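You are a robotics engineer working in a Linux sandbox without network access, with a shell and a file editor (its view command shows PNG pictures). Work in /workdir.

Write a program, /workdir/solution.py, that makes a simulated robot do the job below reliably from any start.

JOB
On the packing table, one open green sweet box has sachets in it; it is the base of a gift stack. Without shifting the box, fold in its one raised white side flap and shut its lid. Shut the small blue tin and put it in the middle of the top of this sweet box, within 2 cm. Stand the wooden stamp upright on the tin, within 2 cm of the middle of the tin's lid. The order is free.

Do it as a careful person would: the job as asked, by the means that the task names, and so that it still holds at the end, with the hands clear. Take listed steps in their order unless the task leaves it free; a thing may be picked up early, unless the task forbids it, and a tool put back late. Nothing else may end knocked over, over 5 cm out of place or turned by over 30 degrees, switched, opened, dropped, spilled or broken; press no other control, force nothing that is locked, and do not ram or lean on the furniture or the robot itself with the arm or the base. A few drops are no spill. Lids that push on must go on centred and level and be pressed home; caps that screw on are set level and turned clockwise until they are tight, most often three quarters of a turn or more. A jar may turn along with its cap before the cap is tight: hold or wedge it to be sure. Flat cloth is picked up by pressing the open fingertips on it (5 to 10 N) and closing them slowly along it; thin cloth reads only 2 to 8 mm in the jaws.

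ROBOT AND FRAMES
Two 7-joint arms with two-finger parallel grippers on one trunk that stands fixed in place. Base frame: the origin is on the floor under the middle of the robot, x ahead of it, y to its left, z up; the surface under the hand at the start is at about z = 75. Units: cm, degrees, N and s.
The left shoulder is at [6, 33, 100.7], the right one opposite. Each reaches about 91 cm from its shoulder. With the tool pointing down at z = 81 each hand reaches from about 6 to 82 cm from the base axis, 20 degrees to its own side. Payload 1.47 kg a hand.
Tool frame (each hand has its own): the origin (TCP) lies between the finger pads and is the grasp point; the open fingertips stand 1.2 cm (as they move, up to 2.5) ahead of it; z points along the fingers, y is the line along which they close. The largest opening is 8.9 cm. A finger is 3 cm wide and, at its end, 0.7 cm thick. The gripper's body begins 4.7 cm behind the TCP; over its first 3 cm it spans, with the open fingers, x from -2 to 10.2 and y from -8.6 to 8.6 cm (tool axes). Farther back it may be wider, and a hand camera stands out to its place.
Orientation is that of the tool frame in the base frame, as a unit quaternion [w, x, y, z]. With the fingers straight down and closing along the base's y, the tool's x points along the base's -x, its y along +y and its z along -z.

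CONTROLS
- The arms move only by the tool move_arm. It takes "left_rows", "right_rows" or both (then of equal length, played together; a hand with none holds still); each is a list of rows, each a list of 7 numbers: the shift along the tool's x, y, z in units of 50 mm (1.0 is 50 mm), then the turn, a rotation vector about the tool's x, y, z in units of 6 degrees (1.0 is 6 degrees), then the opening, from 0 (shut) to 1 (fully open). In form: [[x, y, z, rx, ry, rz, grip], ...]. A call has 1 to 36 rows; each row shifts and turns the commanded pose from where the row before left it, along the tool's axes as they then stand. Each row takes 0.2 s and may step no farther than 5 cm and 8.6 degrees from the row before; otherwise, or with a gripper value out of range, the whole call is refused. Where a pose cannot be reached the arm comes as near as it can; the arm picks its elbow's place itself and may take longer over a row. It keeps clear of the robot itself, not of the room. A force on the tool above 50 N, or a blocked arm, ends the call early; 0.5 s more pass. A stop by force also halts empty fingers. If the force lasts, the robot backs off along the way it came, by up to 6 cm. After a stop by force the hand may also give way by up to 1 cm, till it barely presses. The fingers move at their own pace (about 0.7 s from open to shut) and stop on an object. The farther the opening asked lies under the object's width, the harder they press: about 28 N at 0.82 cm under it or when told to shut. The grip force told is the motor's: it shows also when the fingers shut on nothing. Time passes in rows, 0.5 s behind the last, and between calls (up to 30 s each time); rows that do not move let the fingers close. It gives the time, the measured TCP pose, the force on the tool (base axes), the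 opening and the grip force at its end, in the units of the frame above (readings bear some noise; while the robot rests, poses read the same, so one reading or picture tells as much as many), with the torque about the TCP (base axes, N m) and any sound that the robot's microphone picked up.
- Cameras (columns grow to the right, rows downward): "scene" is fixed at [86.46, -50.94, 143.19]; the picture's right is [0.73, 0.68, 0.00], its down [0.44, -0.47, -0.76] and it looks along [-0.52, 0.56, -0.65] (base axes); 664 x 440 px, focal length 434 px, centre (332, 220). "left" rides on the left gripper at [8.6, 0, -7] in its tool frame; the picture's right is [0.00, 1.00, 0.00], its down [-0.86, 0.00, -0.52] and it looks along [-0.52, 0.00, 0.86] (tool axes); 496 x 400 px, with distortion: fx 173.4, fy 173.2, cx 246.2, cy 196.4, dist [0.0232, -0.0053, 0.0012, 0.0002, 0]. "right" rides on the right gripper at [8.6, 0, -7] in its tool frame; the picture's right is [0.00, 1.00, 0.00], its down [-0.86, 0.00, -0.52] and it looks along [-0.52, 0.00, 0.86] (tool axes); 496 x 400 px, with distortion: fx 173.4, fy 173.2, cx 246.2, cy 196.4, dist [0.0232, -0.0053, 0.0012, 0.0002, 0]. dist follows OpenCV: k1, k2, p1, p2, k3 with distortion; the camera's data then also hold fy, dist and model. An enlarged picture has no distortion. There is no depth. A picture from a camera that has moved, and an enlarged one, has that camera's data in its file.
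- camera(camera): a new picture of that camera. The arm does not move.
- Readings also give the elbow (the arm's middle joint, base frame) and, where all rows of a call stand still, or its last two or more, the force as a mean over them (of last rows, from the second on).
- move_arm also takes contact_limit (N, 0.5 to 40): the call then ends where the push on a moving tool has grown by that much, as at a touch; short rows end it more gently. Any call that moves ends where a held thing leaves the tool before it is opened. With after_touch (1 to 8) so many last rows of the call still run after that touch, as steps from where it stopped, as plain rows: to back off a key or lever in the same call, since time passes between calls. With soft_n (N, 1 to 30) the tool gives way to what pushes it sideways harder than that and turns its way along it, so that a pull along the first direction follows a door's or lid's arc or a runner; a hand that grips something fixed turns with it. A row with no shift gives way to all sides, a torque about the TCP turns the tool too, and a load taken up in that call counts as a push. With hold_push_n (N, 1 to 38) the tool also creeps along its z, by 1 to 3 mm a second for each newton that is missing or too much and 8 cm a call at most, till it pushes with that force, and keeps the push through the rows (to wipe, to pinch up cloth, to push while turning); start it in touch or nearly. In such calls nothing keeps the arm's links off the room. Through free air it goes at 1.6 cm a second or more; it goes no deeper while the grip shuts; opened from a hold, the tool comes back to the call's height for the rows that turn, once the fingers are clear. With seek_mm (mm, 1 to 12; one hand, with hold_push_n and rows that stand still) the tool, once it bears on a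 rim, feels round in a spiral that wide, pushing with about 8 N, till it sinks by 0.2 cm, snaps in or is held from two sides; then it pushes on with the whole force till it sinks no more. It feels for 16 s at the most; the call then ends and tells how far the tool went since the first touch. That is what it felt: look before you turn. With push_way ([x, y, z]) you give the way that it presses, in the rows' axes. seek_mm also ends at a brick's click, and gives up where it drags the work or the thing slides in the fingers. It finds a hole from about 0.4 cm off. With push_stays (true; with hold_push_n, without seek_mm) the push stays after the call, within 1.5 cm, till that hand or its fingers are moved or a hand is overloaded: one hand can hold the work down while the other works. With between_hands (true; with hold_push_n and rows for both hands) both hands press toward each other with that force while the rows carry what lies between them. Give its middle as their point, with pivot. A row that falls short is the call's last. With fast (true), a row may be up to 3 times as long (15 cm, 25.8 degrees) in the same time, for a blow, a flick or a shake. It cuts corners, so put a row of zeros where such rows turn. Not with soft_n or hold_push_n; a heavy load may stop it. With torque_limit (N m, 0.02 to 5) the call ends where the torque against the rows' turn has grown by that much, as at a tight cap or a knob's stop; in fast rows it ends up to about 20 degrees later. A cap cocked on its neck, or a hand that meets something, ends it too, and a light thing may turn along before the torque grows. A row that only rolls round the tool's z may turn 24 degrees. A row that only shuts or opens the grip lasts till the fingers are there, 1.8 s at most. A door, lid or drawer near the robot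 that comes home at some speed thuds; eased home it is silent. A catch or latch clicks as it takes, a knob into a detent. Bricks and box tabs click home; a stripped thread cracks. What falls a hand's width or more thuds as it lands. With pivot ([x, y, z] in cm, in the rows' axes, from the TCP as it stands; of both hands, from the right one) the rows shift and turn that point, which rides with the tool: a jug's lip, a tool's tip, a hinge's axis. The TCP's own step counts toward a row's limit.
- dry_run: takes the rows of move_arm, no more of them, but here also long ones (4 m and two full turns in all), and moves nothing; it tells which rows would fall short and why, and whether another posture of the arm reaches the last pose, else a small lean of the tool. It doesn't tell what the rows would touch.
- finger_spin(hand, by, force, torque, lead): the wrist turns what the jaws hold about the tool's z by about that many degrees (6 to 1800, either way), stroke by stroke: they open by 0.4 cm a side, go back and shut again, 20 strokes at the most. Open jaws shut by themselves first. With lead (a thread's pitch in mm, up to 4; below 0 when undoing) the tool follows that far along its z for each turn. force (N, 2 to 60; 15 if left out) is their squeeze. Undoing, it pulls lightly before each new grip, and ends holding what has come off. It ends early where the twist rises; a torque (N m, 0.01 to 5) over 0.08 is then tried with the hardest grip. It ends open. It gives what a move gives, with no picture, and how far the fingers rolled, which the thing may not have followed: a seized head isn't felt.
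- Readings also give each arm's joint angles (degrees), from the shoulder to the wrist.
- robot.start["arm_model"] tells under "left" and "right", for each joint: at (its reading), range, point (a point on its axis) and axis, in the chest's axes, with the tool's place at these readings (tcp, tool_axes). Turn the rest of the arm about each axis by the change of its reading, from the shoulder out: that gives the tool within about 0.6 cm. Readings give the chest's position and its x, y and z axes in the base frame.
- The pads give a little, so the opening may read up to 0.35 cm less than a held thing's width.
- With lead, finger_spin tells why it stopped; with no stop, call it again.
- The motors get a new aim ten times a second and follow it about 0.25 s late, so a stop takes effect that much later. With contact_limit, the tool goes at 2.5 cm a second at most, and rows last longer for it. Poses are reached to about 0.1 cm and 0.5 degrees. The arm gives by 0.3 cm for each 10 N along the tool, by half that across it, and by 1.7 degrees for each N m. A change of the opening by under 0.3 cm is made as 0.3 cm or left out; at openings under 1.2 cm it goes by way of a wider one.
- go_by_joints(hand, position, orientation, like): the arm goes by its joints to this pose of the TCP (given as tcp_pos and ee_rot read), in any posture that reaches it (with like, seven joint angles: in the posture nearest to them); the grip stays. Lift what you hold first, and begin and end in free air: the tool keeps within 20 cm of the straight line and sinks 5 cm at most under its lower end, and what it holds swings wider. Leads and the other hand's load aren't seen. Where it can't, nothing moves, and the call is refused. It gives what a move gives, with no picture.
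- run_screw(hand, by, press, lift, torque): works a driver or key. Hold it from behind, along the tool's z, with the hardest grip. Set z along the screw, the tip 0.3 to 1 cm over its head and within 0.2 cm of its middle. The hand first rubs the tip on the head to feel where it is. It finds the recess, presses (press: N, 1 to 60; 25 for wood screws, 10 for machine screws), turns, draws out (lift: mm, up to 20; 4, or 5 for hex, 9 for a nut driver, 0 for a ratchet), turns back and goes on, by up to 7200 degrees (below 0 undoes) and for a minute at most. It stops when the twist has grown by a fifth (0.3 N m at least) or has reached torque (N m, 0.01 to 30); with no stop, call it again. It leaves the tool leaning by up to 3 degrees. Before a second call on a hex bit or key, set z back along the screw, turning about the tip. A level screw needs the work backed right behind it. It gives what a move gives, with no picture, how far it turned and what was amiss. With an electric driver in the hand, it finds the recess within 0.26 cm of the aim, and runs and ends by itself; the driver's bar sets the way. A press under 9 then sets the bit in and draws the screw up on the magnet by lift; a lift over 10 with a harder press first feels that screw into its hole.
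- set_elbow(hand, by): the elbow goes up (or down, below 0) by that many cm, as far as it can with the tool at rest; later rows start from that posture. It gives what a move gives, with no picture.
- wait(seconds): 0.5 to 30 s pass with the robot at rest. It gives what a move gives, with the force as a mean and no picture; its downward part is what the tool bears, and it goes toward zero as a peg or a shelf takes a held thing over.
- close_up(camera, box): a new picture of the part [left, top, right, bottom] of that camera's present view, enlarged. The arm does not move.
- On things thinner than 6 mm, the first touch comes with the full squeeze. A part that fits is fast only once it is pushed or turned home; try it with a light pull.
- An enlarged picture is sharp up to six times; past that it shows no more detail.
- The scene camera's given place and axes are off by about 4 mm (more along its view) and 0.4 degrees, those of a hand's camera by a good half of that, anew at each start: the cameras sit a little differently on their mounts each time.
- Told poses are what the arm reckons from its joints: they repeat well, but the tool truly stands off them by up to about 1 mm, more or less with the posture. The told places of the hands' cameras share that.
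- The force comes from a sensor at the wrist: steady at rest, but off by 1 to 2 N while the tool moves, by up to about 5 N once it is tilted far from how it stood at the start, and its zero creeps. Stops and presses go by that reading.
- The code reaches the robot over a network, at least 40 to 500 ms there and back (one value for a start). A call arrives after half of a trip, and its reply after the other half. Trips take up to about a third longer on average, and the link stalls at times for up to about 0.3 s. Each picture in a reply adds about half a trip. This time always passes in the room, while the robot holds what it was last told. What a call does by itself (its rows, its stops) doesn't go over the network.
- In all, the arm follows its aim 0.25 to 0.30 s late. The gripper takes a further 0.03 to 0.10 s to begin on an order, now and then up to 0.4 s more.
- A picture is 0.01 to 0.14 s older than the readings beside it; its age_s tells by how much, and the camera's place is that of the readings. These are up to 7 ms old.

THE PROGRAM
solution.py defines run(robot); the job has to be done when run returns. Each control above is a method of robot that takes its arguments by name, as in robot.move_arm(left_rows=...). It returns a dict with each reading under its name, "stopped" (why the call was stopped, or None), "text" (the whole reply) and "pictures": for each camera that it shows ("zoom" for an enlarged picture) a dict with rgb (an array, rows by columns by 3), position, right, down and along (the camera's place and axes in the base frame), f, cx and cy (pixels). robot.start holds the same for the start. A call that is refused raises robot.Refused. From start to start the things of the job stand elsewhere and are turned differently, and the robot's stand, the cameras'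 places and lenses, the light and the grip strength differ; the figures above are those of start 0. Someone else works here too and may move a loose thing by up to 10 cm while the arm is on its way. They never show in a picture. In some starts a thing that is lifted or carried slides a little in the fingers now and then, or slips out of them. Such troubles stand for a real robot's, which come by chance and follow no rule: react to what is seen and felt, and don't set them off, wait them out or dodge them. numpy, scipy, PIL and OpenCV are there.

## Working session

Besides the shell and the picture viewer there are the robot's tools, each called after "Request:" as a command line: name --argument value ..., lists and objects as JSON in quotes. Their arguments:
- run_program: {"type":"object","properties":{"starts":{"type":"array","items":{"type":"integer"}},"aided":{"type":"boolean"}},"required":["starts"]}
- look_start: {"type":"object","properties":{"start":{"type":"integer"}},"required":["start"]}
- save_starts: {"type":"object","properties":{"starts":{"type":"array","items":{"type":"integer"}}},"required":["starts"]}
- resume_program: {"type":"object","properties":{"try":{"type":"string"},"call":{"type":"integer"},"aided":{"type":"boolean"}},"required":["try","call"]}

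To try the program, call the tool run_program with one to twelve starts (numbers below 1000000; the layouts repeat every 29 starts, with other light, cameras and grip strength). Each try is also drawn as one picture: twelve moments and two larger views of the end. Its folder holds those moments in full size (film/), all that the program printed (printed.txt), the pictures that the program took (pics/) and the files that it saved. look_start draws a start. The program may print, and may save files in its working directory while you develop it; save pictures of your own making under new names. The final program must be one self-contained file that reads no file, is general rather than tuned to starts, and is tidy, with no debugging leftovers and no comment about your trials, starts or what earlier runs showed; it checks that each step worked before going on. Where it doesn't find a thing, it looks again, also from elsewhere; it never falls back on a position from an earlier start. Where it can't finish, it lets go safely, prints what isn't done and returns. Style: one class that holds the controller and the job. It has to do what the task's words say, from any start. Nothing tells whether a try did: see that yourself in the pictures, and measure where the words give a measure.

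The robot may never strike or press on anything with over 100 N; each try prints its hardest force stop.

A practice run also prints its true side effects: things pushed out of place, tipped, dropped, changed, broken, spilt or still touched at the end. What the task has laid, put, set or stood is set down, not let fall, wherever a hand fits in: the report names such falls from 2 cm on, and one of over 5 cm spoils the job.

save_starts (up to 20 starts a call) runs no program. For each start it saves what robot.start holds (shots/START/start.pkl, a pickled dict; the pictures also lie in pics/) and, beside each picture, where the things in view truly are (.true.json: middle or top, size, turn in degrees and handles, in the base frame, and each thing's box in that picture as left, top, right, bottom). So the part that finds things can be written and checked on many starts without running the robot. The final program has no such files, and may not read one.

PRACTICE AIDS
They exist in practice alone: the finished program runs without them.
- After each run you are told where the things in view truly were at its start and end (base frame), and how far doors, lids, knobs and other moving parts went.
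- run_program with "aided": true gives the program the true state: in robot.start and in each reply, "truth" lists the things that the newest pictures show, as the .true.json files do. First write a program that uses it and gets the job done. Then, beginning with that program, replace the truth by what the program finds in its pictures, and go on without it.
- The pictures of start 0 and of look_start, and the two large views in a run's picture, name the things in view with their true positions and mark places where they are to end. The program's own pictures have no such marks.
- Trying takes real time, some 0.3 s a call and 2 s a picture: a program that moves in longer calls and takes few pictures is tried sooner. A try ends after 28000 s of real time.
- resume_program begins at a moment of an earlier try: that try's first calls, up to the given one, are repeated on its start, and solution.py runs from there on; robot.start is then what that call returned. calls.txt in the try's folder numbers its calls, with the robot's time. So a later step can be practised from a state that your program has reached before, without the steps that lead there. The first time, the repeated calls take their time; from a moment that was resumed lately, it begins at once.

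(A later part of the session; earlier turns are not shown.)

```bash
cd /workdir && sed -n 330,640p main.py
```

```text
        def match(places, yaw, edges):
            values = []
            for points in edges[:2]:
                uv = self.project(view, placed(turn(z=yaw), points) + places[:, None])
                column, row = np.moveaxis(uv, 2, 0)
                values.append(np.choose(edges[2], [map_coordinates(image, [row, column], order=1, mode='nearest')
                                                   for image in maps]))
            contrast = np.tanh(values[0] - values[1])
            return np.nansum(contrast, 1) / np.maximum(np.isfinite(contrast).sum(1), 0.6 * len(edges[2]))

        def angles(p):
            if lid > 40:
                return abs(p[3]), max(p[4], 41)
            return 0, 0 if self.box_shut else np.clip(p[4], -3, 39)

        def cost(p):
            return -match(np.array([[*p[:2], self.TABLE]]), p[2], self.box_edges(*angles(p)))[0]

        places = block((-span, -span, 0), (span, span, 0), 0.8)[::2] + [*around[:2], self.TABLE]
        edges, starts = self.box_edges(flap, lid, [0.6]), []
        for yaw in yaws:
            scores = match(places, yaw, edges)
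            starts.append((scores.max(), *places[scores.argmax(), :2], yaw, flap, lid))
        steps = np.vstack([np.zeros(5), np.diag([0.4, 0.4, 3, 15, 4])])
        fits = [minimize(cost, start[1:], method='Nelder-Mead',
                         options={'initial_simplex': start[1:] + steps, 'xatol': 0.05, 'fatol': 1e-4})
                for start in sorted(starts)[-3:]]
        best = min(fits, key=lambda fit: fit.fun)
        flap, lid = angles(best.x)
        return {'pose': shift(*best.x[:2], self.TABLE) @ turn(z=best.x[2]), 'flap': flap, 'lid': lid,
                'quality': -best.fun}

    def measure_box(self, camera, pose):
        """Measures the box near a pose; gives None if it isn't seen there."""
        view = self.close_view(camera, placed(pose, (0, 0, 7)), 11)
        if view is None:
            return None
        yaws = heading(pose[:3, 0]) + np.arange(-12, 13, 6)
        fits = [self.fit_box(view, pose[:3, 3], 4, yaws, 15, lid) for lid in ([0] if self.box_shut else [66, 8])]
        best = max(fits, key=lambda fit: fit['quality'])
        return dict(best, view=view) if best['quality'] > 0.45 else None

    def search_box(self):
        for hand, *post in (('left', 40, 20, 33), ('left', 48, 12, 30), ('left', 34, 28, 30), ('right', 40, 0, 30)):
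            if hand == 'right':
                self.make_way_for(hand)
            self.lookout(hand, *post)
            view = self.wide_view(hand)
            for lid in [0] if self.box_shut else [66, 8]:
                guess = self.fit_box(view, (post[0] + 12, 18), 22, range(-42, 73, 6), 30, lid)
                found = self.measure_box(hand, guess['pose'])
                if found:
                    self.seen['box'] = found
                    return
        raise RuntimeError('the sweet box was not found')

    def inspect_box(self):
        """Measures the box from close by, over its front."""
        for _ in range(3):
            if 'box' not in self.seen:
                self.search_box()
            pose = self.seen['box']['pose']
            self.travel('left', pose @ shift(-5, 0, 27) @ down(0, 20))
            found = self.measure_box('left', pose)
            if not found:
                self.search_box()
                continue
            self.seen['box'] = found
            if distance(pose, found['pose']) < 2:
                return found
        raise RuntimeError('the sweet box could not be measured')

    def tongue_shows(self, box):
        """Whether the lid's white tongue hangs over the front wall, which is as green as the lid."""
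        def greenness(x, z):
            points = placed(box['pose'], np.linspace((x, 0, z), (x, 5.5, z), 25))
            column, row = self.project(box['view'], points).T
            red, green = (map_coordinates(box['view']['rgb'][..., i], [row, column], order=1) for i in (0, 1))
            return np.median(np.log((green + 10) / (red + 10)))

        return greenness(-5.95, 6.15) < greenness(-4.65, self.BOX_TOP) - 0.04

    # ------------------------------------------------------------------ seeing tin and stamp

    @staticmethod
    def colour_map(view, thing):
        """From 0 to 1: how clearly each pixel has the blue of the tin or the wood of the stamp."""
        r, g, b = np.moveaxis(view['rgb'], 2, 0)
        if thing == 'tin':
            lead = np.minimum((b - r - 3) / (b + r + 10) - 0.09, (b - g - 2) / (b + g + 10) - 0.06)
        else:
            lead = np.minimum((r - b - 3) / (r + b + 10) - 0.13, 2 * (r - g) / (r + g + 10) - 0.08)
        return np.clip(lead / 0.08, 0, 1)

    def patches(self, view, thing):
        """The middle pixels of patches with the thing's colour and size, the likeliest first."""
        r, g, b = np.moveaxis(view['rgb'], 2, 0)
        _, index, stats, centres = cv2.connectedComponentsWithStats(np.uint8(self.colour_map(view, thing) > 0.7))
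        patches = []
        for i in np.flatnonzero(stats[1:, cv2.CC_STAT_AREA] >= 12) + 1:
            place = self.on_level(view, centres[i], self.TABLE + self.MIDDLE[thing][2])
            area = stats[i, cv2.CC_STAT_AREA] * (norm(place - view['eye']) / view['f']) ** 2
            size = np.log(area / (60 if thing == 'tin' else 15))
            if 25 < place[0] < 108 and abs(place[1]) < 55 and abs(size) < 1.8:
                depth = np.mean((abs(r - b) / (g + 30) ** 2)[index == i])
                patches.append((depth * np.exp(-size ** 2 / 2), *centres[i]))
        return [np.array(patch[1:]) for patch in sorted(patches, reverse=True)]

    def outline_gap(self, view, thing, pose, lid, pixels):
        """How far each pixel lies outside the thing's silhouette, from which its label is cut out."""
        gap = np.min([outside(self.project(view, part), pixels) for part in self.parts(thing, pose, lid)], 0)
        if thing == 'tin':
            label, half = pose @ self.TIN_HINGE @ turn(y=-lid) @ shift(3.6, 0, 0.38), np.array([1.75, 3.3, 0.01])
        else:
            label, half = pose @ shift(-1.45, 0, 1.1) @ turn(y=-90), np.array([0.78, 2.88, 0.01])
        if placed(inv(label), view['eye'])[2] > 0:
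            gap = np.maximum(gap, -outside(self.project(view, placed(label, block(-half, half))), pixels))
        return gap

    def fit_thing(self, view, thing, starts, resting=True):
        """Fits the silhouette from each start (pose, lid angle) and gives the best fit.

        A resting thing only slides and spins on its level; any other is free in space.
        """
        middle = placed(starts[0][0], self.MIDDLE[thing])
        scale = view['f'] / norm(middle - view['eye'])
        cell = self.RADIUS[thing] * scale / 30
        pixels = self.project(view, middle) + cell * np.mgrid[-35:36, -35:36].reshape(2, -1).T
        own = self.colour_map(view, thing)
        unhidden = np.clip((view['rgb'].max(2) - 40) / 25, 0, 1)
        if thing == 'tin':
            unhidden *= 1 - self.colour_map(view, 'stamp')
        shown, weight = (map_coordinates(cv2.GaussianBlur(image, (0, 0), cell / 3), pixels.T[::-1], order=1)
                         for image in (own, np.maximum(own, unhidden)))

        def state(p, pose, lid, free):
            q = np.zeros(7)
            q[free] = p - 1
            centre = placed(pose, self.MIDDLE[thing])
            return shift(*(centre + q[:3])) @ turn(*(12 * q[3:6])) @ shift(*-centre) @ pose, abs(lid + 12 * q[6])

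        def misfit(p, *start):
            gap = self.outline_gap(view, thing, *state(p, *start), pixels)
            return np.r_[weight * (0.5 - 0.5 * np.tanh(gap / (0.7 * cell)) - shown), 0.5 * (p - 1)]

        fits = []
        for pose, lid in starts:
            free = ([0, 1, 5] if resting else [0, 1, 2, 3, 4, 5]) + [6] * bool(lid)
            fit = least_squares(misfit, np.ones(len(free)), args=(pose, lid, free), max_nfev=30, xtol=2e-3, ftol=2e-3)
            fits.append((fit.cost, state(fit.x, pose, lid, free)))
        pose, lid = min(fits, key=lambda fit: fit[0])[1]
        gap = self.outline_gap(view, thing, pose, lid, pixels)
        inside, border = gap < 0, (gap >= 0) & (gap < scale)
        total = max(weight[inside].sum() + shown[border].sum(), 0.7 * inside.sum(), 1)
        return {'pose': pose, 'lid': lid if lid > 8 else 0.0, 'quality': (weight * shown)[inside].sum() / total}

    def resting_starts(self, view, thing, pixel):
        """The ways in which a thing seen at a pixel can rest on the table, the box or the tin."""
        quarters = (0, 90, 180, 270)
        if thing == 'tin':
            rests = [(np.eye(4), 0, (0, 60, 120)), (np.eye(4), 50, quarters)]
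        else:
            rests = [(rest, 0, quarters) for rest in (np.eye(4), shift(z=1.46) @ turn(y=90),
                                                      shift(z=1.46) @ turn(y=-90), shift(z=3.35) @ turn(x=108))]
        levels = [self.TABLE]
        for name, top in (('box', self.BOX_TOP), ('tin', self.TIN_TOP)):
            if name != thing and name in self.seen:
                under = self.seen[name]['pose']
                if norm(self.on_level(view, pixel, under[2, 3] + top + 2)[:2] - under[:2, 3]) < 9:
                    levels.append(under[2, 3] + top)
        starts = []
        for level in levels:
            for rest, lid, yaws in rests:
                for yaw in yaws:
                    middle = placed(turn(z=yaw) @ rest, self.MIDDLE[thing])
                    place = self.on_level(view, pixel, level + middle[2]) - middle
                    starts.append((shift(*place) @ turn(z=yaw) @ rest, lid))
        return starts

    def measure(self, camera, thing, place, expected=None):
        """Measures a thing near a place; gives None if it isn't clearly seen there."""
        view = self.close_view(camera, place, self.RADIUS[thing] + 2)
        if view is None:
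            return None
        if expected:
            found = self.fit_thing(view, thing, [(expected['pose'], lid) for lid in {expected['lid'], 0.0}])
            if found['quality'] > 0.8:
                return found
        patches = self.patches(view, thing)[:3]
        if not patches:
            return None
        pixel = min(patches, key=lambda patch: norm(patch - self.project(view, place)))
        starts = self.resting_starts(view, thing, pixel) + ([(expected['pose'], expected['lid'])] if expected else [])
        found = self.fit_thing(view, thing, starts)
        if found['quality'] >= 0.75:
            return found
        return self.fit_leaning(view, thing, found['pose']) if found['quality'] > 0.4 and thing in self.seen else None

    def fit_leaning(self, view, thing, rough):
        """Fits a thing that has come to lean on something, not far from where it was last seen."""
        centre = shift(*placed(rough, self.MIDDLE[thing]))
        leans = [(0, 0), (40, 0), (-40, 0), (0, 40), (0, -40)]
        starts = [(centre @ turn(*lean) @ inv(centre) @ rough, 0) for lean in leans]
        found = self.fit_thing(view, thing, starts, resting=False)
        height = np.vstack(self.parts(thing, found['pose']))[:, 2].min() - self.TABLE
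        near = distance(found['pose'], self.seen[thing]['pose']) < 25
        return found if found['quality'] > 0.82 and near and -0.8 < height < 9 else None

    def cameras_near(self, place):
        return sorted(('left', 'right', 'scene'), key=lambda camera: norm(self.camera_pose(camera)[:3, 3] - place))

    def glance(self, thing):
        """Measures a thing where it was last seen, without moving; gives None if it doesn't show there."""
        last = self.seen[thing]
        place = placed(last['pose'], self.MIDDLE[thing])
        for camera in self.cameras_near(place):
            found = self.measure(camera, thing, place, last)
            if found:
                return self.remember(thing, found, camera)
        return None

    def locate(self, thing):
        """Finds a thing where it was last seen, or else anywhere on the table, also from elsewhere."""
        posts = [None, ('right', 40, 20, 33), ('right', 56, 18, 30), ('left', 48, 12, 30), ('left', 44, 32, 30),
                 ('right', 30, 10, 30)]
        for post in posts:
            if post:
                self.make_way_for(post[0])
                self.lookout(*post)
            found = thing in self.seen and self.glance(thing)
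            if found:
                return found
            for camera in [post[0], 'scene'] if post else self.cameras_near((60, -15, self.TABLE)):
                view = self.wide_view(camera)
                for pixel in self.patches(view, thing)[:5]:
                    found = self.measure(camera, thing, self.on_level(view, pixel, self.TABLE + 3))
                    if found:
                        return self.remember(thing, found, camera)
        raise RuntimeError(f'the {thing} was not found')

    def remember(self, thing, found, camera):
        """Keeps a measurement, unless it merely confirms, from afar, one that was made from close by."""
        last = self.seen.get(thing)
        found['close'] = distance(self.camera_pose(camera), found['pose']) < 32
        if not found['close'] and last and last.get('close') and self.agree(last, found, 1.5):
            return last
        self.first_seen.setdefault(thing, found['pose'])
        self.seen[thing] = found
        return found

    @staticmethod
    def agree(one, other, tolerance):
        return (distance(one['pose'], other['pose']) < tolerance and abs(one['lid'] - other['lid']) < 10
                and norm(swing(one['pose'], other['pose'])) < 12)

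    # ------------------------------------------------------------------ shutting the box

    def fold_flap(self, box):
        def tip(x, z):
            return self.fingertip(box, (x, -5.6, z), down(0, 30), (1.5, 0))

        self.grip['left'] = 0.0
        self.move('left', tip(-9, 16), tip(-2.5, 8.8))
        self.move('left', tip(-2.5, 6.0), step=0.1, touch=2)
        self.move('left', tip(-2.5, 9), tip(-9, 16))

    def lower_lid(self, box, angle):
        """Strokes the lid down along its arc and presses it lightly on the rim."""
        def tip(lid, over):
            point = placed(self.BOX_HINGE @ turn(y=lid), (-8.5, 0, over))
            return self.fingertip(box, point, down(), (1.5, 0))

        self.grip['left'] = 0.0
        self.move('left', shift(z=6) @ tip(angle, 2), tip(angle, 1.5))
        self.move('left', *[tip(lid, 0.05) for lid in np.arange(angle + 2, 15, -3)], step=0.6)
        self.move('left', tip(8, 0), tip(0, -0.8), step=0.08, touch=5)
        self.move('left', tip(0, 4))

    def tuck_tongue(self, box, depth):
        """Brings the tongue of the lowered lid in behind the front wall.

        The light box would slide away, so the left hand backs it. One pad of the half-open right
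        hand pushes the tongue's edge in, lifts it over the rim and then serves as a shoehorn,
        while the hand tips till its other finger has brought the lid down.
        """
        def back(x, z):
            return self.fingertip(box, (x, 0.4, z), down(0, -25, 25) @ turn(z=-90), (0, 0.5))

        def pad(x, z, lean):
            return self.fingertip(box, (x, 0, z), down(-90, 0, -lean), (0, -width / 2), width)

        width = 5.3
        self.grip = {'left': 0.0, 'right': width / self.OPEN}
        self.move('left', back(8, 14), back(6.5, 6.3))
        self.move('left', back(5.4, 6.3), step=0.25)
        self.travel('right', pad(-8, 16, 25))
        self.move('right', pad(-7.5, 9, 25))
        if not self.move('right', pad(-7.3, 5.3, 25), step=0.4, touch=5):
            self.move('right', pad(-5.9, 5.4, 25), pad(-5.55, 6.9, 15), pad(-depth, 6.9, 15), step=0.15, touch=10)
            self.move('right', pad(-depth, 6.85, 7), pad(-5.35, 6.8, 4), step=0.04, touch=10)
            self.move('right', pad(-5.6, 6.9, 14), step=0.08)
        self.move('right', pad(-7, 8, 15), step=0.5)
        self.move('right', pad(-8, 16, 15))
        self.lookout('right')
        self.move('left', back(6.5, 6.3), back(8, 14))

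    def shut_box(self):
        depths = [5.03, 4.85, 4.95]
        for _ in range(10):
            box = self.inspect_box()
            if box['lid'] > 40 and box['flap'] > 15:
```

```bash
cd /workdir && sed -n 640,1000p main.py; cat dev.py; cat lg.sh; cat sm.py
```

```text
            if box['lid'] > 40 and box['flap'] > 15:
                self.fold_flap(box['pose'])
            elif box['lid'] > 4:
                self.lower_lid(box['pose'], box['lid'])
            elif self.tongue_shows(box) and depths:
                self.tuck_tongue(box['pose'], depths.pop(0))
                self.lower_lid(box['pose'], 15)
            else:
                self.box_shut, self.tongue_in = True, not self.tongue_shows(box)
                self.lookout('left')
                return
        raise RuntimeError('the sweet box would not shut')

    # ------------------------------------------------------------------ shutting the tin

    def tin_strokes(self, tin, yaw):
        """Tool poses that stroke the tin's lid down from above, and last the press on its catch."""
        def tip(lid, over):
            point = placed(self.TIN_HINGE @ turn(y=-lid), (6.8, 0, over))
            return self.fingertip(tin['pose'], point, down(yaw), (0, -0.7 * np.sign(yaw)))

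        strokes = [shift(z=4) @ tip(tin['lid'], 1.5), tip(tin['lid'], 1.5)]
        return strokes + [tip(lid, 0.4) for lid in np.linspace(tin['lid'] + 5, 6, 11)] + [tip(0, -1.3)]

    def shut_tin(self):
        tin = self.seen['tin']
        options = sorted((self.strain(hand, self.tin_strokes(tin, yaw)[0]), hand, yaw)
                         for hand in self.SIDE for yaw in (-90, 90))
        for _, hand, yaw in options:
            hover, strokes = tin['pose'] @ shift(z=16) @ down(yaw), self.tin_strokes(tin, yaw)
            if all(self.hand_fits(pose, 0, 'tin') for pose in strokes[:-1]):
                self.make_way_for(hand)
                if self.reaches(hand, self.route(hand, hover) + strokes):
                    break
        else:
            self.tin_hemmed_in = True
            raise RuntimeError('no hand reaches the lid of the tin')
        self.travel(hand, hover)
        found = self.glance('tin')
        if not found or not self.agree(tin, found, 2):
            return
        strokes, clicks = self.tin_strokes(found, yaw), self.clicks
        self.grip[hand], pressed = 0.0, False
        if not self.move(hand, *strokes[:2], touch=8):
            self.move(hand, *strokes[2:-1], step=0.6, touch=15)
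            for force in (10, 18, 28, 40):
                pressed = self.clicks > clicks or self.move(hand, strokes[-1], step=0.06, touch=force)
        self.move(hand, shift(z=3) @ self.pose(hand))
        self.grip[hand] = 1.0
        self.move(hand, hover)
        self.tin_shut = self.locate('tin')['lid'] == 0 and pressed

    # ------------------------------------------------------------------ picking and placing

    def grasps(self, thing):
        """Grasp poses for a thing as it now rests, each with a cost that ranks them."""
        pose = self.seen[thing]['pose']
        if thing == 'tin':
            for yaw in (-90, 90):
                for pitch in range(-45, 46, 15):
                    height = 0.25 + 1.86 * np.cos(np.radians(pitch)) + 1.5 * abs(np.sin(np.radians(pitch)))
                    for off in (0, -2, 2):
                        yield abs(pitch) / 8 + 2 * abs(off), pose @ shift(0, off, height) @ down(yaw, pitch)
            return
        knob = placed(pose, self.STAMP_KNOB)
        if tilt(pose) < 45:
            for yaw in range(0, 360, 15):
                for pitch, cost in ((30, 0), (45, 0.7), (15, 1), (0, 2), (-20, 5), (-40, 5), (-55, 6)):
                    yield cost, shift(*knob) @ down(yaw, pitch) @ shift(z=-0.4)
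        else:
            for yaw in heading(pose[:3, 2]) + np.array([0, 180]):
                for pitch, depth in ((0, 1.3), (-20, 1.8), (20, 1.8), (-35, 2.1), (35, 2.1)):
                    yield abs(pitch) / 15, shift(*knob) @ down(yaw, pitch) @ shift(z=-depth)

    def carry_path(self, thing, start, end, hold):
        """Poses of the thing on its way: just over the table, round or over what stands there."""
        hand = placed(hold, np.vstack(self.hand_shape(self.GRASP_WIDTH[thing])))
        load = np.vstack([*self.parts(thing, np.eye(4)), hand])
        if thing == 'tin':
            load = np.vstack([load, block((-3.6, -5.5, 0), (3.6, 5.5, 0), 2)])
        way = end[:2, 3] - start[:2, 3]
        across = np.array([-way[1], way[0]]) / max(norm(way), 15)
        paths = []
        for bulge in (0, -5, 5, -10, 10):
            path = glide(start, end, 3, 12)
            for pose, t in zip(path, np.linspace(0, 1, len(path))):
                pose[:2, 3] += bulge * np.sin(np.pi * t) * across
            levels = [pose[2, 3] + 1.5 - self.headroom(placed(pose, load), 2, thing, self.TABLE + 1.7) for pose in path]
            for pose, level in zip(path, maximum_filter1d(levels, 3)):
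                pose[2, 3] = level
            paths.append((np.mean(levels) + abs(bulge) / 20, path))
        return min(paths, key=lambda path: path[0])[1]

    def plan(self, thing, goal):
        """Chooses a hand, its hold on the thing and the thing's path, such that all can be reached."""
        start, options = self.seen[thing]['pose'], []
        for cost, grasp in self.grasps(thing):
            hold = inv(start) @ grasp
            for hand in self.SIDE:
                effort = cost + self.strain(hand, grasp) + 5 * sum(
                    (thing, hand) == failed[:2] and norm(swing(hold, failed[2])) < 40 for failed in self.failed_holds)
                for yaw in range(0, 360, 15) if effort < 25 else ():
                    end = goal @ turn(z=yaw)
                    extra = norm(swing(start, end)) / 40 + 3 * (thing == 'tin' and yaw % 180 != 0)
                    options.append((effort + extra + self.strain(hand, end @ hold), hand, hold, end))
        tried = []
        for _, hand, hold, end in sorted(options, key=lambda option: option[0]):
            if any(hand == other and norm(swing(hold, old_hold)) < 12 and norm(swing(end, old_end)) < 35
                   for other, old_hold, old_end in tried):
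                continue
            grasp, release = start @ hold, end @ hold
            poses = [pose @ shift(z=-back) for pose in (grasp, release) for back in (0, 4, 8)]
            widths = (self.OPEN, self.GRASP_WIDTH[thing])
            if not all(self.hand_fits(pose, width, thing) for pose in poses for width in widths):
                continue
            self.make_way_for(hand)
            path = self.carry_path(thing, start, end, hold)
            poses = self.route(hand, grasp @ shift(z=-12)) + [grasp] + [pose @ hold for pose in path]
            if self.reaches(hand, poses + [release, release @ shift(z=-12)]):
                return hand, hold, end
            tried.append((hand, hold, end))
            if len(tried) == 25:
                break
        self.tin_hemmed_in = thing == 'tin'
        raise RuntimeError(f'no hand can take the {thing} to its place')

    def pick(self, hand, thing, hold):
        """Takes the thing, watching it on the way in. Gives False if it no longer lies as planned."""
        planned = self.seen[thing]
        self.grip[hand] = 1.0
        self.travel(hand, planned['pose'] @ hold @ shift(z=-12))
        found = self.glance(thing)
        if not found or not self.agree(planned, found, 2):
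            return False
        grasp = found['pose'] @ hold
        self.move(hand, grasp @ shift(z=-5.5), step=2)
        check = self.measure(hand, thing, placed(found['pose'], self.MIDDLE[thing]), found)
        if not check or not self.agree(found, check, 1):
            self.move(hand, grasp @ shift(z=-12))
            return False
        if self.move(hand, grasp, step=0.5, touch=6):
            raise RuntimeError(f'the fingers met something on their way to the {thing}')
        self.fingers(hand, 0.0)
        if abs(self.width(hand) - self.GRASP_WIDTH[thing]) > 0.7:
            raise RuntimeError(f'the fingers did not close on the {thing}')
        self.held = hand
        return True

    def check_hold(self, hand, thing, hold):
        """Looks at the thing in the fingers and gives the hold as it now is."""
        if self.width(hand) < 0.8:
            raise RuntimeError(f'the {thing} slipped out of the fingers')
        tool = self.pose(hand)
        expected = tool @ inv(hold)
        view = self.close_view(hand, placed(expected, self.MIDDLE[thing]), self.RADIUS[thing])
        slides = [shift(), shift(z=1.2), turn(y=20), turn(y=-20)]
        found = self.fit_thing(view, thing, [(tool @ slide @ inv(hold), 0) for slide in slides], resting=False)
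        slid = distance(expected, found['pose']) > 0.7 or tilt(inv(expected) @ found['pose']) > 4
        return inv(found['pose']) @ tool if slid and found['quality'] > 0.75 else hold

    def carry(self, hand, thing, hold, end):
        """Carries the held thing to a pose, lowers it till it bears there, and lets go."""
        path = self.carry_path(thing, self.pose(hand) @ inv(hold), end, hold)
        climb = max(1, next(i for i, pose in enumerate(path) if pose[2, 3] > end[2, 3]))
        for leg in filter(None, (path[:climb], path[climb:])):
            try:
                self.move(hand, *[pose @ hold for pose in leg], step=1.6)
            finally:
                self.seen[thing] = {'pose': self.pose(hand) @ inv(hold), 'lid': 0.0}
            hold = self.check_hold(hand, thing, hold)
        self.move(hand, shift(z=1.2) @ end @ hold, step=0.5, touch=4)
        for _ in range(3):
            touched = self.move(hand, shift(z=-1.5) @ end @ hold, step=0.1, touch=2.5)
            if (self.pose(hand) @ inv(hold))[2, 3] < end[2, 3] + 0.7:
                break
        if not touched:
            raise RuntimeError(f'nothing took the weight of the {thing}')
        self.seen[thing] = {'pose': end, 'lid': 0.0}
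        self.held = None
        self.fingers(hand, 1.0)
        self.move(hand, self.pose(hand) @ shift(z=-12), step=1.5)

    def transfer(self, thing, goal):
        """Stands a thing upright at a goal; if that can't be done, it goes back where it was."""
        hand, hold, end = self.plan(thing, goal)
        self.failed_holds.append((thing, hand, hold))
        if not self.pick(hand, thing, hold):
            return
        start = self.seen[thing]['pose']
        try:
            self.carry(hand, thing, hold, end)
        except RuntimeError:
            if self.held and self.width(hand) > 0.8:
                self.carry(hand, thing, hold, start)
            raise
        self.failed_holds.pop()

    def let_go(self):
        """Sets down what a hand still holds, and lifts the hands clear."""
        for hand in self.SIDE:
            if self.held == hand and self.width(hand) > 0.8:
                with suppress(RuntimeError):
                    self.move(hand, shift(z=self.TABLE - self.pose(hand)[2, 3]) @ self.pose(hand), step=0.2, touch=3)
            if self.width(hand) > 0.8:
                self.fingers(hand, 1.0)
            if self.pose(hand)[2, 3] < self.TABLE + 22:
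                self.move(hand, shift(z=2) @ self.pose(hand) @ shift(z=-10), step=2)
                self.fingers(hand, 1.0)
        self.held = None

    # ------------------------------------------------------------------ the job

    def top_of(self, thing):
        return self.seen[thing]['pose'] @ shift(z=self.BOX_TOP if thing == 'box' else self.TIN_TOP)

    def stands_on(self, thing, support, tolerance=1.3):
        if thing not in self.seen or support not in self.seen:
            return False
        offset = inv(self.top_of(support)) @ self.seen[thing]['pose']
        return norm(offset[:2, 3]) < tolerance and abs(offset[2, 3]) < 1 and tilt(offset) < 10

    def stamp_in_the_way(self):
        stamp = self.seen['stamp']['pose']
        raised = np.vstack(self.parts('stamp', stamp))[:, 2].min() > self.TABLE + 1.4
        return (raised or self.tin_hemmed_in) and min(
            distance(stamp, self.seen[thing]['pose']) for thing in ('tin', 'box')) < 15

    def spare_place(self):
        """A place on the table, clear of tin and box, as near as can be to where the stamp first stood."""
        home = self.first_seen['stamp']
        places = [shift(*(home[:2, 3] + step[:2]), self.TABLE) for step in block((-18, -18, 0), (18, 18, 0), 3.1)]
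        clear = [place for place in places if all(distance(place, self.seen[t]['pose']) > 18 for t in ('tin', 'box'))]
        return min(clear, key=lambda place: distance(place, home))

    def missing(self):
        """The parts of the job that are not done."""
        parts = {'folding in the flap and shutting the box': self.box_shut,
                 'shutting the tin': self.tin_shut,
                 'putting the tin in the middle of the box': self.stands_on('tin', 'box'),
                 'standing the stamp in the middle of the tin': self.stands_on('stamp', 'tin')}
        return [part for part, done in parts.items() if not done]

    def take_stock(self):
        """Looks at all three things again; a box that bears the whole stack needs no second look."""
        if self.locate('tin')['lid']:
            self.tin_shut = False
        self.locate('stamp')
        if self.box_shut and self.missing():
            last = self.seen['box']
            camera = min(self.SIDE, key=lambda hand: distance(self.pose(hand), last['pose']))
            found = self.measure_box(camera, last['pose'])
            if not found or not self.agree(last, found, 1.2):
                self.make_way_for('left')
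                self.inspect_box()

    def next_step(self):
        if not self.box_shut:
            self.shut_box()
        elif self.tin_shut and self.stands_on('tin', 'box'):
            self.transfer('stamp', self.top_of('tin'))
        elif self.stamp_in_the_way():
            self.transfer('stamp', self.spare_place())
            self.tin_hemmed_in = False
        elif not self.tin_shut:
            self.shut_tin()
        else:
            self.transfer('tin', self.top_of('box'))

    def run(self):
        failures = (RuntimeError, self.robot.Refused)
        for hand in self.SIDE:
            with suppress(*failures):
                self.lookout(hand)
                self.state = self.robot.set_elbow(hand=hand, by=15)
        for _ in range(20):
            try:
                self.take_stock()
                if not self.missing():
                    break
                self.next_step()
            except failures as error:
                print('Trouble:', error)
                with suppress(*failures):
                    self.let_go()
        for hand in self.SIDE:
            if self.pose(hand)[2, 3] < self.TABLE + 32:
                with suppress(*failures):
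                    self.lookout(hand)
        if self.box_shut and not self.tongue_in:
            print('Not done: tucking in the tongue of the lid')
        print('Not done: ' + '; '.join(self.missing()) if self.missing() else 'The gift stack is built.')


def run(robot):
    GiftStack(robot).run()


# ======================= practice wrapper =======================
import pickle, time, traceback
LOG=open('log.txt','w')
def log(*a): print(*a,file=LOG,flush=True)
NAMES={'ink pad':'tin','rubber stamp':'stamp','packed sweet box':'box','right packed box lid':'lid','right packed box tuck flap':'tuck','right packed box right dust flap':'flap','ink pad lid':'tinlid'}
class Spy:
    def __init__(s,robot):
        s.r=robot; s.start=robot.start; s.Refused=robot.Refused; s.truth={}; s.prev={}; s.shots=[]; s.n=0; s.note(robot.start); s.tag=''
    def note(s,rep):
        for t in rep.get('truth') or []: s.truth[t['name']]=t
        now={NAMES[n]:(t['now'] if 'now' in t else (*t['centre'],t['yaw'],t['tilt'])) for n,t in s.truth.items() if n in NAMES}
        ch={k:v for k,v in now.items() if s.prev.get(k)!=v}; s.prev=now
        return ' '.join(f'{k}={v}'.replace(' ','') for k,v in ch.items())
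    def __getattr__(s,name):
        def call(**kw):
            rep=getattr(s.r,name)(**kw); s.n+=1; ch=s.note(rep)
            extra=' '.join(l for l in rep['text'].split('\n') if not l.startswith(('t:','left_','right_','chest','stopped')) and 'joints allow' not in l)
            if name=='move_arm':
                h='left' if 'left_rows' in kw else 'right'; st=rep['stopped'] or ''
                log(s.n,h[0],rep['t'],rep[h+'_tcp_pos'],'F',rep[h+'_ft_force'],'w',rep[h+'_gripper_width'],'q %.0f %.0f %.0f..%.0f'%tuple(np.array(rep[h+'_joint angles'])[[0,1,2,6]]),'TOUCH' if 'as much as' in st else st[:90],extra[:150],ch)
            elif name=='dry_run': log(s.n,'dry',list(kw)[0][0],rep['text'][:170].replace('\n',' '))
            elif rep.get('pictures'):
                for k,p in rep['pictures'].items():
                    s.shots.append(dict(n=s.n,tag=f'{s.n} {s.tag}',cam=kw['camera'],pic=dict(p,rgb=cv2.imencode('.png',p['rgb'])[1]),truth=dict(s.truth)))
                if ch: log(s.n,'  pic',ch)
            else: log(s.n,name,rep.get('left_joint angles'),rep.get('right_joint angles'),extra[:150],ch)
            return rep
        return call
    def true(s,thing):
        t=s.truth.get({'tin':'ink pad','stamp':'rubber stamp','box':'packed sweet box'}[thing])
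        return None if t is None else np.array(t['centre'])
class Dev(GiftStack):
    def say(s,what,thing,f):
        if not f: return log(s.robot.n,'   ',what,thing,None)
        c=s.robot.true(thing); m=placed(f['pose'],(0,0,dict(tin=.7,stamp=3.9,box=3.3)[thing]))
        log(s.robot.n,'   ',what,thing,m.round(1),'yaw %.0f tilt %.0f lid %.1f q %.2f'%(heading(f['pose'][:3,0]),tilt(f['pose']),f['lid'],f['quality']),'flap %.0f'%f['flap'] if 'flap' in f else '','' if c is None else 'err %.2f'%norm(m-c))
    def measure(s,camera,thing,*a):
        s.robot.tag=thing; f=super().measure(camera,thing,*a); s.say(camera,thing,f); return f
    def measure_box(s,camera,*a):
        s.robot.tag='box'; f=super().measure_box(camera,*a); s.say(camera,'box',f); return f
    def fit_thing(s,view,thing,starts,resting=True):
        f=super().fit_thing(view,thing,starts,resting)
        if s.held: s.say('inhand',thing,f)
        elif f['quality']<=.8: s.say('weak%d'%len(starts),thing,f)
        return f
    def tongue_shows(s,box):
        r=super().tongue_shows(box); log('    tongue_shows',r); return r
    def move(s,hand,*poses,**k):
        r=super().move(hand,*poses,**k)
        if poses and ERR: log('        err',(s.pose(hand)-poses[-1])[:3,3].round(2),swing(poses[-1],s.pose(hand)).round(1))
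        return r
    def check_hold(s,hand,thing,hold):
        s.robot.tag='hold'; h=super().check_hold(hand,thing,hold)
        if h is not hold: log('    SLID',(inv(hold)@h)[:3,3].round(2),swing(hold,h).round(0))
        return h
    def plan(s,thing,goal):
        t=time.process_time(); hand,hold,end=r=super().plan(thing,goal); g=s.seen[thing]['pose']@hold; e=end@hold
        log('    plan',hand,'grasp yaw %.0f tilt %.0f release yaw %.0f tilt %.0f cpu %.1f'%(heading(g[:3,1])-90,180-tilt(g),heading(e[:3,1])-90,180-tilt(e),time.process_time()-t)); return r
for _n in ('fold_flap','lower_lid','tuck_tongue','shut_tin','transfer','carry','let_go','take_stock','search_box'):
    def _w(n):
        def f(s,*a,**k):
            log('==',n,*[x for x in a if isinstance(x,(str,float))])
            try: return getattr(GiftStack,n)(s,*a,**k)
            except RuntimeError as e: log('!! ',e); raise
        return f
    setattr(Dev,_n,_w(_n))
ERR=False
JOB=lambda d:d.run()
def run(robot):
    spy=Spy(robot)
    try: JOB(Dev(spy))
    except Exception: log(traceback.format_exc()); raise
    finally: pickle.dump(spy.shots,open('shots.pkl','wb'))
#!/bin/bash
# compact log: joins err lines to the move before them
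awk '/^        err/{printf " | %s", substr($0,9); next}{printf "\n%s", $0}' "$1/log.txt" | sed 's/  */ /g' | cut -c1-${2:-220}
"""one-line summaries of aided runs from log.txt"""
import sys,re,glob,numpy as np
for d in sorted(glob.glob(sys.argv[1])):
    L=open(d+'/log.txt').read()
    def seq(k): return [eval(x) for x in re.findall(r'\b'+k+r'=(\([^)]*\)|[-0-9.]+)',L)]
    b,t,s=seq('box'),seq('tin'),seq('stamp')
    steps=' '.join(x[:2]+''.join(w[0] for w in x.split('_')[1:]) if not x.startswith('transfer') else x.split()[1].upper() for x in re.findall(r'== (\w+(?: tin| stamp)?)',L) if not x.startswith(('take_stock','carry')))
    print(d[5:],'|',steps,'| tuck',seq('tuck')[-1:], 'min',min(seq('tuck'),default=0),'| box',b[-1][:2] if b else '', 'tin',t[-1][:3] if t else '','stamp',s[-1] if s else '')
    for l in dict.fromkeys(re.findall(r'(?:!!|SLID|Error).*',L)): print('     ',l[:150])
```

```bash
cd /workdir && ls runs | tail -20; python3 sm.py 'runs/019*'; ./lg.sh runs/019*40 200 | head -90
```

```text
014_start12
014_start27
014_start8
015_start1
016_start1
017_start1
018_start12
018_start16
018_start22
018_start27
018_start3
018_start4
019_start34
019_start35
019_start36
019_start37
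019_start38
019_start39
019_start40
019_start42
019_start34 | seb fof lol tut lol tut lol sht TIN STAMP | tuck [9.9] min 0.7 | box (50.6, 17.1) tin (50.6, 17.1, 82.4) stamp (50.5, 17.0, 87.3, -82.0, 0)
019_start35 | seb fof lol tut lol sht TIN STAMP | tuck [9.9] min 1.6 | box (54.7, 10.4) tin (54.8, 10.4, 82.4) stamp (54.2, 10.6, 87.3, -88.0, 0)
      SLID [ 0.37 -0.2  -0.74] [-0.  2.  0.]
019_start36 | seb fof lol tut lol sht TIN leg TIN STAMP | tuck [9.9] min 2.7 | box (57.8, 16.6) tin (57.5, 16.7, 82.4) stamp (57.5, 16.8, 87.3, -70.0, 0)
      !!  the fingers met something on their way to the tin
      SLID [ 0.56 -0.02 -0.11] [ 0. -9.  0.]
019_start37 | seb fof lol tut lol sht TIN STAMP | tuck [9.9] min 5.3 | box (57.6, 18.0) tin (58.1, 17.7, 82.4) stamp (58.5, 18.1, 87.3, -85.0, 0)
019_start38 | seb fof lol tut lol sht TIN STAMP | tuck [9.9] min 0.2 | box (50.5, 19.0) tin (51.0, 18.7, 82.4) stamp (51.4, 19.2, 87.3, -80.0, 0)
019_start39 | seb fof lol tut lol sht TIN STAMP | tuck [9.9] min 2.1 | box (48.7, 17.1) tin (48.3, 17.4, 82.4) stamp (48.1, 17.0, 87.3, -84.0, 0)
019_start40 | seb fof lol lol tut lol tut lol sht TIN STAMP | tuck [9.9] min 1.8 | box (56.2, 16.2) tin (55.8, 16.1, 82.4) stamp (56.1, 16.6, 87.3, -88.0, 0)
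019_start42 | seb fof lol tut lol sht TIN leg TIN STAMP | tuck [9.9] min 4.0 | box (58.8, 13.7) tin (58.8, 13.6, 82.4) stamp (59.1, 13.3, 87.3, -90.0, 0)
      !!  the load slipped out of the left hand
      SLID [ 0.14 -0.33 -0.06] [-4.  1.  1.]

1 l 1.7 [39.96, 20.0, 108.04] F [0.5, -0.5, 0.2] w 8.89 q 64 -43 -26..-131 
2 set_elbow [43.9, -38.7, -13.1, 136.8, -20.8, 65.0, -141.4] [61.4, -27.9, -23.4, 121.1, -10.6, 84.7, -138.6] left hand out of reach, approached as far as the arm can: row 1 
3 r 4.7 [40.0, -19.97, 107.98] F [0.8, -0.2, 0.2] w 8.89 q 55 -40 -21..-136 
4 set_elbow [44.0, -38.7, -13.2, 136.8, -20.9, 65.0, -141.4] [44.9, -38.6, -14.0, 136.5, -21.1, 65.3, -141.5] right hand out of reach, approached as far as the arm can: row 1 
== take_stock
6 right tin [53.3 -7.5 75.7] yaw -2 tilt 0 lid 50.0 q 0.89 err 0.19
8 right stamp [ 73.9 -17.1 78.9] yaw -2 tilt 0 lid 0.0 q 0.90 err 0.31
== search_box
10 left box [56.6 16.5 78.3] yaw 18 tilt 0 lid 66.4 q 0.80 flap 31 err 0.41
11 l 13.4 [51.88, 14.88, 101.91] F [0.0, -0.1, 0.1] w 8.89 q 41 -8 -14..-125 
12 left box [56.7 16.3 78.3] yaw 18 tilt 0 lid 66.7 q 0.88 flap 32 err 0.43
== fold_flap
13 l 16.7 [56.03, 10.39, 86.69] F [0.3, -0.4, -0.1] w 0.0 q 38 13 -10..-96 
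14 l 22.7 [55.98, 10.31, 84.39] F [0.5, -0.4, 0.7] w 0.0 q 39 16 -11..-92 TOUCH heard: thud flap=-0.0
15 l 24.4 [49.82, 8.25, 93.9] F [0.4, 0.0, 0.3] w 0.0 q 42 -2 -5..-97 
16 l 26.3 [51.87, 14.88, 101.99] F [0.3, 0.0, 0.2] w 0.0 q 38 -8 -11..-125 
17 left box [56.6 16.3 78.3] yaw 18 tilt 0 lid 66.7 q 0.88 flap 3 err 0.45
== lower_lid 66.74395227095854
18 l 29.4 [61.31, 17.83, 92.56] F [0.4, -0.1, 0.1] w 0.0 q 28 22 -15..-151 
19 l 33.9 [55.54, 15.97, 86.72] F [0.4, -0.1, 0.3] w 0.0 q 34 18 -16..-148 lid=16.6
20 l 41.8 [55.19, 15.81, 84.19] F [-0.6, 0.3, 2.9] w 0.0 q 34 19 -15..-148 lid=0.4 tuck=74.1 box=(57.1,16.6,78.3,-73.0,0)
21 l 43.8 [55.21, 15.79, 84.19] F [0.1, 0.2, 1.9] w 0.0 q 33 19 -15..-148 TOUCH tuck=75.7 box=(57.1,16.5,78.3,-73.0,0)
22 l 44.9 [54.99, 15.89, 88.02] F [0.3, -0.1, 0.0] w 0.0 q 34 15 -15..-147 lid=1.1 tuck=59.9
23 l 47.0 [51.93, 14.71, 102.03] F [-0.1, -0.3, 0.2] w 0.0 q 38 -8 -10..-125 
24 left box [56.7 16.2 78.3] yaw 18 tilt 0 lid 8.6 q 0.63 flap 0 err 0.54
== lower_lid 8.571936640780812
25 l 49.9 [55.4, 15.85, 86.87] F [0.2, -0.2, 0.4] w 0.0 q 34 17 -16..-147 
26 l 57.8 [55.29, 15.54, 84.17] F [-0.9, 0.5, 3.9] w 0.0 q 34 20 -15..-147 lid=0.4 tuck=76.2
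27 l 59.8 [55.38, 15.55, 84.18] F [0.0, 0.2, 2.0] w 0.0 q 34 20 -15..-147 TOUCH lid=0.5 tuck=74.9
28 l 60.9 [55.0, 15.7, 88.06] F [0.3, 0.1, -0.3] w 0.0 q 34 15 -15..-146 lid=1.1 tuck=60.3
29 l 63.1 [51.87, 14.48, 101.99] F [0.3, -0.3, 0.3] w 0.0 q 40 -7 -12..-124 
30 left box [56.9 16.4 78.3] yaw 18 tilt 0 lid 0.4 q 0.72 flap 0 err 0.28
 tongue_shows True
== tuck_tongue 5.03
31 l 68.4 [64.14, 20.02, 83.14] F [1.1, -0.6, 0.9] w 0.0 q 12 48 -16..-93 
32 l 70.1 [63.02, 19.69, 83.01] F [0.8, -0.4, 0.3] w 0.0 q 14 46 -18..-94 box=(56.8,16.4,78.3,-72.0,0)
33 r 74.0 [50.64, 14.33, 94.12] F [0.2, 0.1, -0.1] w 5.28 q 50 22 -0..-44 box=(56.7,16.4,78.3,-72.0,0)
34 r 76.0 [51.15, 14.57, 87.34] F [0.5, -0.3, 0.1] w 5.28 q 50 29 -2..-40 
35 r 78.7 [51.28, 14.42, 83.46] F [0.7, -0.1, 0.4] w 5.28 q 52 32 -4..-39 
36 r 84.2 [54.07, 15.38, 84.7] F [-1.1, -0.4, -0.3] w 5.32 q 44 40 4..-52 heard: thud lid=14.4 tuck=4.4 box=(56.8,16.4,78.3,-72.0,0)
37 r 88.5 [54.22, 15.64, 84.77] F [-0.2, -0.2, 4.8] w 5.35 q 42 47 7..-58 heard: thud lid=10.1 tuck=10.3 box=(56.7,16.4,78.3,-73.0,0)
38 r 92.3 [53.24, 15.15, 84.16] F [-0.2, 0.3, 0.9] w 5.28 q 44 39 5..-52 lid=1.1 tuck=59.2 box=(56.7,16.4,78.3,-72.0,0)
39 r 94.0 [52.06, 14.83, 85.89] F [0.5, 0.1, -0.5] w 5.28 q 44 35 4..-51 tuck=59.3
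40 r 95.3 [51.2, 14.45, 93.87] F [0.3, 0.4, -0.2] w 5.28 q 44 28 6..-52 
41 r 99.5 [40.14, -20.0, 108.03] F [0.1, -0.1, 0.0] w 8.89 q 37 -37 -8..-146 
42 l 101.1 [65.46, 20.46, 90.8] F [1.1, -0.2, 0.1] w 0.0 q 10 46 -17..-87 
== lower_lid
43 l 105.0 [56.0, 16.14, 87.78] F [0.5, 0.2, 0.2] w 0.0 q 30 17 -12..-146 
44 l 106.1 [55.73, 15.89, 86.67] F [0.8, 0.0, 0.4] w 0.0 q 32 18 -14..-147 
45 l 114.0 [55.37, 16.01, 84.18] F [0.5, -0.1, 1.3] w 0.0 q 32 19 -14..-148 TOUCH lid=0.6 tuck=72.3
46 l 115.1 [55.21, 15.81, 88.09] F [0.3, -0.1, 0.0] w 0.0 q 32 16 -14..-146 lid=1.0 tuck=62.6
47 l 117.3 [52.12, 14.82, 101.97] F [0.4, -0.1, 0.2] w 0.0 q 38 -7 -10..-125 
48 left box [56.4 16.2 78.3] yaw 18 tilt 0 lid 0.3 q 0.72 flap 0 err 0.34
 tongue_shows True
== tuck_tongue 4.85
49 l 122.7 [63.64, 19.79, 83.14] F [1.3, -0.2, 0.1] w 0.0 q 13 46 -17..-93 
50 l 124.4 [62.57, 19.55, 83.15] F [1.4, -0.3, 0.1] w 0.0 q 14 44 -17..-94 box=(56.3,16.3,78.3,-72.0,0)
51 r 128.2 [50.19, 14.18, 94.13] F [0.7, -0.2, 0.1] w 5.28 q 43 22 8..-41 
52 r 129.3 [50.69, 14.35, 87.2] F [0.5, 0.1, 0.2] w 5.28 q 44 28 6..-36 
53 r 132.1 [50.86, 14.33, 83.4] F [0.5, 0.0, -0.2] w 5.28 q 45 32 4..-33 
54 r 137.8 [53.65, 15.38, 84.74] F [-1.5, -0.9, 0.3] w 5.32 q 38 40 12..-48 heard: thud lid=14.0 tuck=1.8 box=(56.4,16.3,78.3,-72.0,0)
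55 r 143.4 [53.71, 15.27, 84.35] F [0.2, 0.3, 0.9] w 5.35 q 36 47 15..-55 lid=5.4 tuck=5.8 box=(56.1,16.2,78.3,-72.0,0)
56 r 146.3 [53.0, 15.08, 84.74] F [0.5, 0.2, -0.1] w 5.28 q 38 39 12..-48 lid=5.2 tuck=5.9
57 r 147.8 [51.64, 14.55, 85.8] F [-0.1, 0.2, 0.1] w 5.28 q 38 35 12..-46 
58 r 149.2 [50.71, 14.37, 93.86] F [0.0, 0.5, -0.2] w 5.28 q 37 28 15..-49 
59 r 153.2 [39.79, -19.99, 107.92] F [0.2, 0.3, 0.0] w 8.89 q 30 -38 -2..-148 
60 l 154.7 [65.02, 20.37, 90.77] F [1.5, -0.4, 0.1] w 0.0 q 10 45 -16..-87 
== lower_lid
61 l 158.4 [55.56, 15.92, 87.86] F [0.5, 0.0, 0.8] w 0.0 q 28 16 -10..-146 
62 l 159.8 [55.22, 15.78, 86.65] F [0.6, -0.3, 0.3] w 0.0 q 28 17 -10..-145 
63 l 167.7 [55.12, 15.79, 84.12] F [-0.1, 0.1, 2.8] w 0.0 q 31 19 -12..-146 heard: thud lid=-0.0 tuck=9.9
64 l 169.3 [55.15, 15.78, 84.13] F [0.7, -0.1, 1.5] w 0.0 q 31 19 -12..-146 TOUCH box=(56.2,16.2,78.3,-72.0,0)
65 l 170.4 [54.8, 15.6, 88.15] F [0.7, 0.2, 0.3] w 0.0 q 31 15 -12..-145 
66 l 172.6 [51.59, 14.84, 101.98] F [0.5, -0.4, 0.2] w 0.0 q 36 -8 -8..-125 
67 left box [55.9 16. 78.3] yaw 18 tilt 0 lid 2.8 q 0.70 flap 0 err 0.37
 tongue_shows False
 tongue_shows False
68 l 176.4 [40.07, 19.99, 107.98] F [0.5, -0.4, 0.5] w 8.89 q 40 -38 -10..-144 
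== take_stock
69 right tin [53.3 -7.5 75.7] yaw -2 tilt 0 lid 50.2 q 0.90 err 0.16
70 right stamp [ 73.9 -17.2 78.9] yaw -3 tilt 0 lid 0.0 q 0.90 err 0.35
71 left box [55.8 16.1 78.3] yaw 19 tilt 0 lid 0.0 q 0.68 flap 0 err 0.38
== shut_tin
72 l 180.7 [33.86, 47.96, 108.02] F [0.2, -0.1, 0.4] w 8.89 q 19 -49 -29..-146 
73 dry r every row is in reach
74 r 184.8 [53.33, -7.52, 90.99] F [-0.2, 0.3, 0.1] w 8.89 q 22 16 7..-58 
75 right tin [53.3 -7.6 75.7] yaw -2 tilt 0 lid 50.1 q 0.88 err 0.14
76 r 188.4 [52.28, -7.53, 84.86] F [0.0, 0.6, -0.1] w 0.0 q 22 19 7..-57 
77 r 191.7 [55.74, -7.69, 79.88] F [-0.3, 0.6, 0.1] w 0.0 q 22 29 6..-57 tinlid=5.2
```

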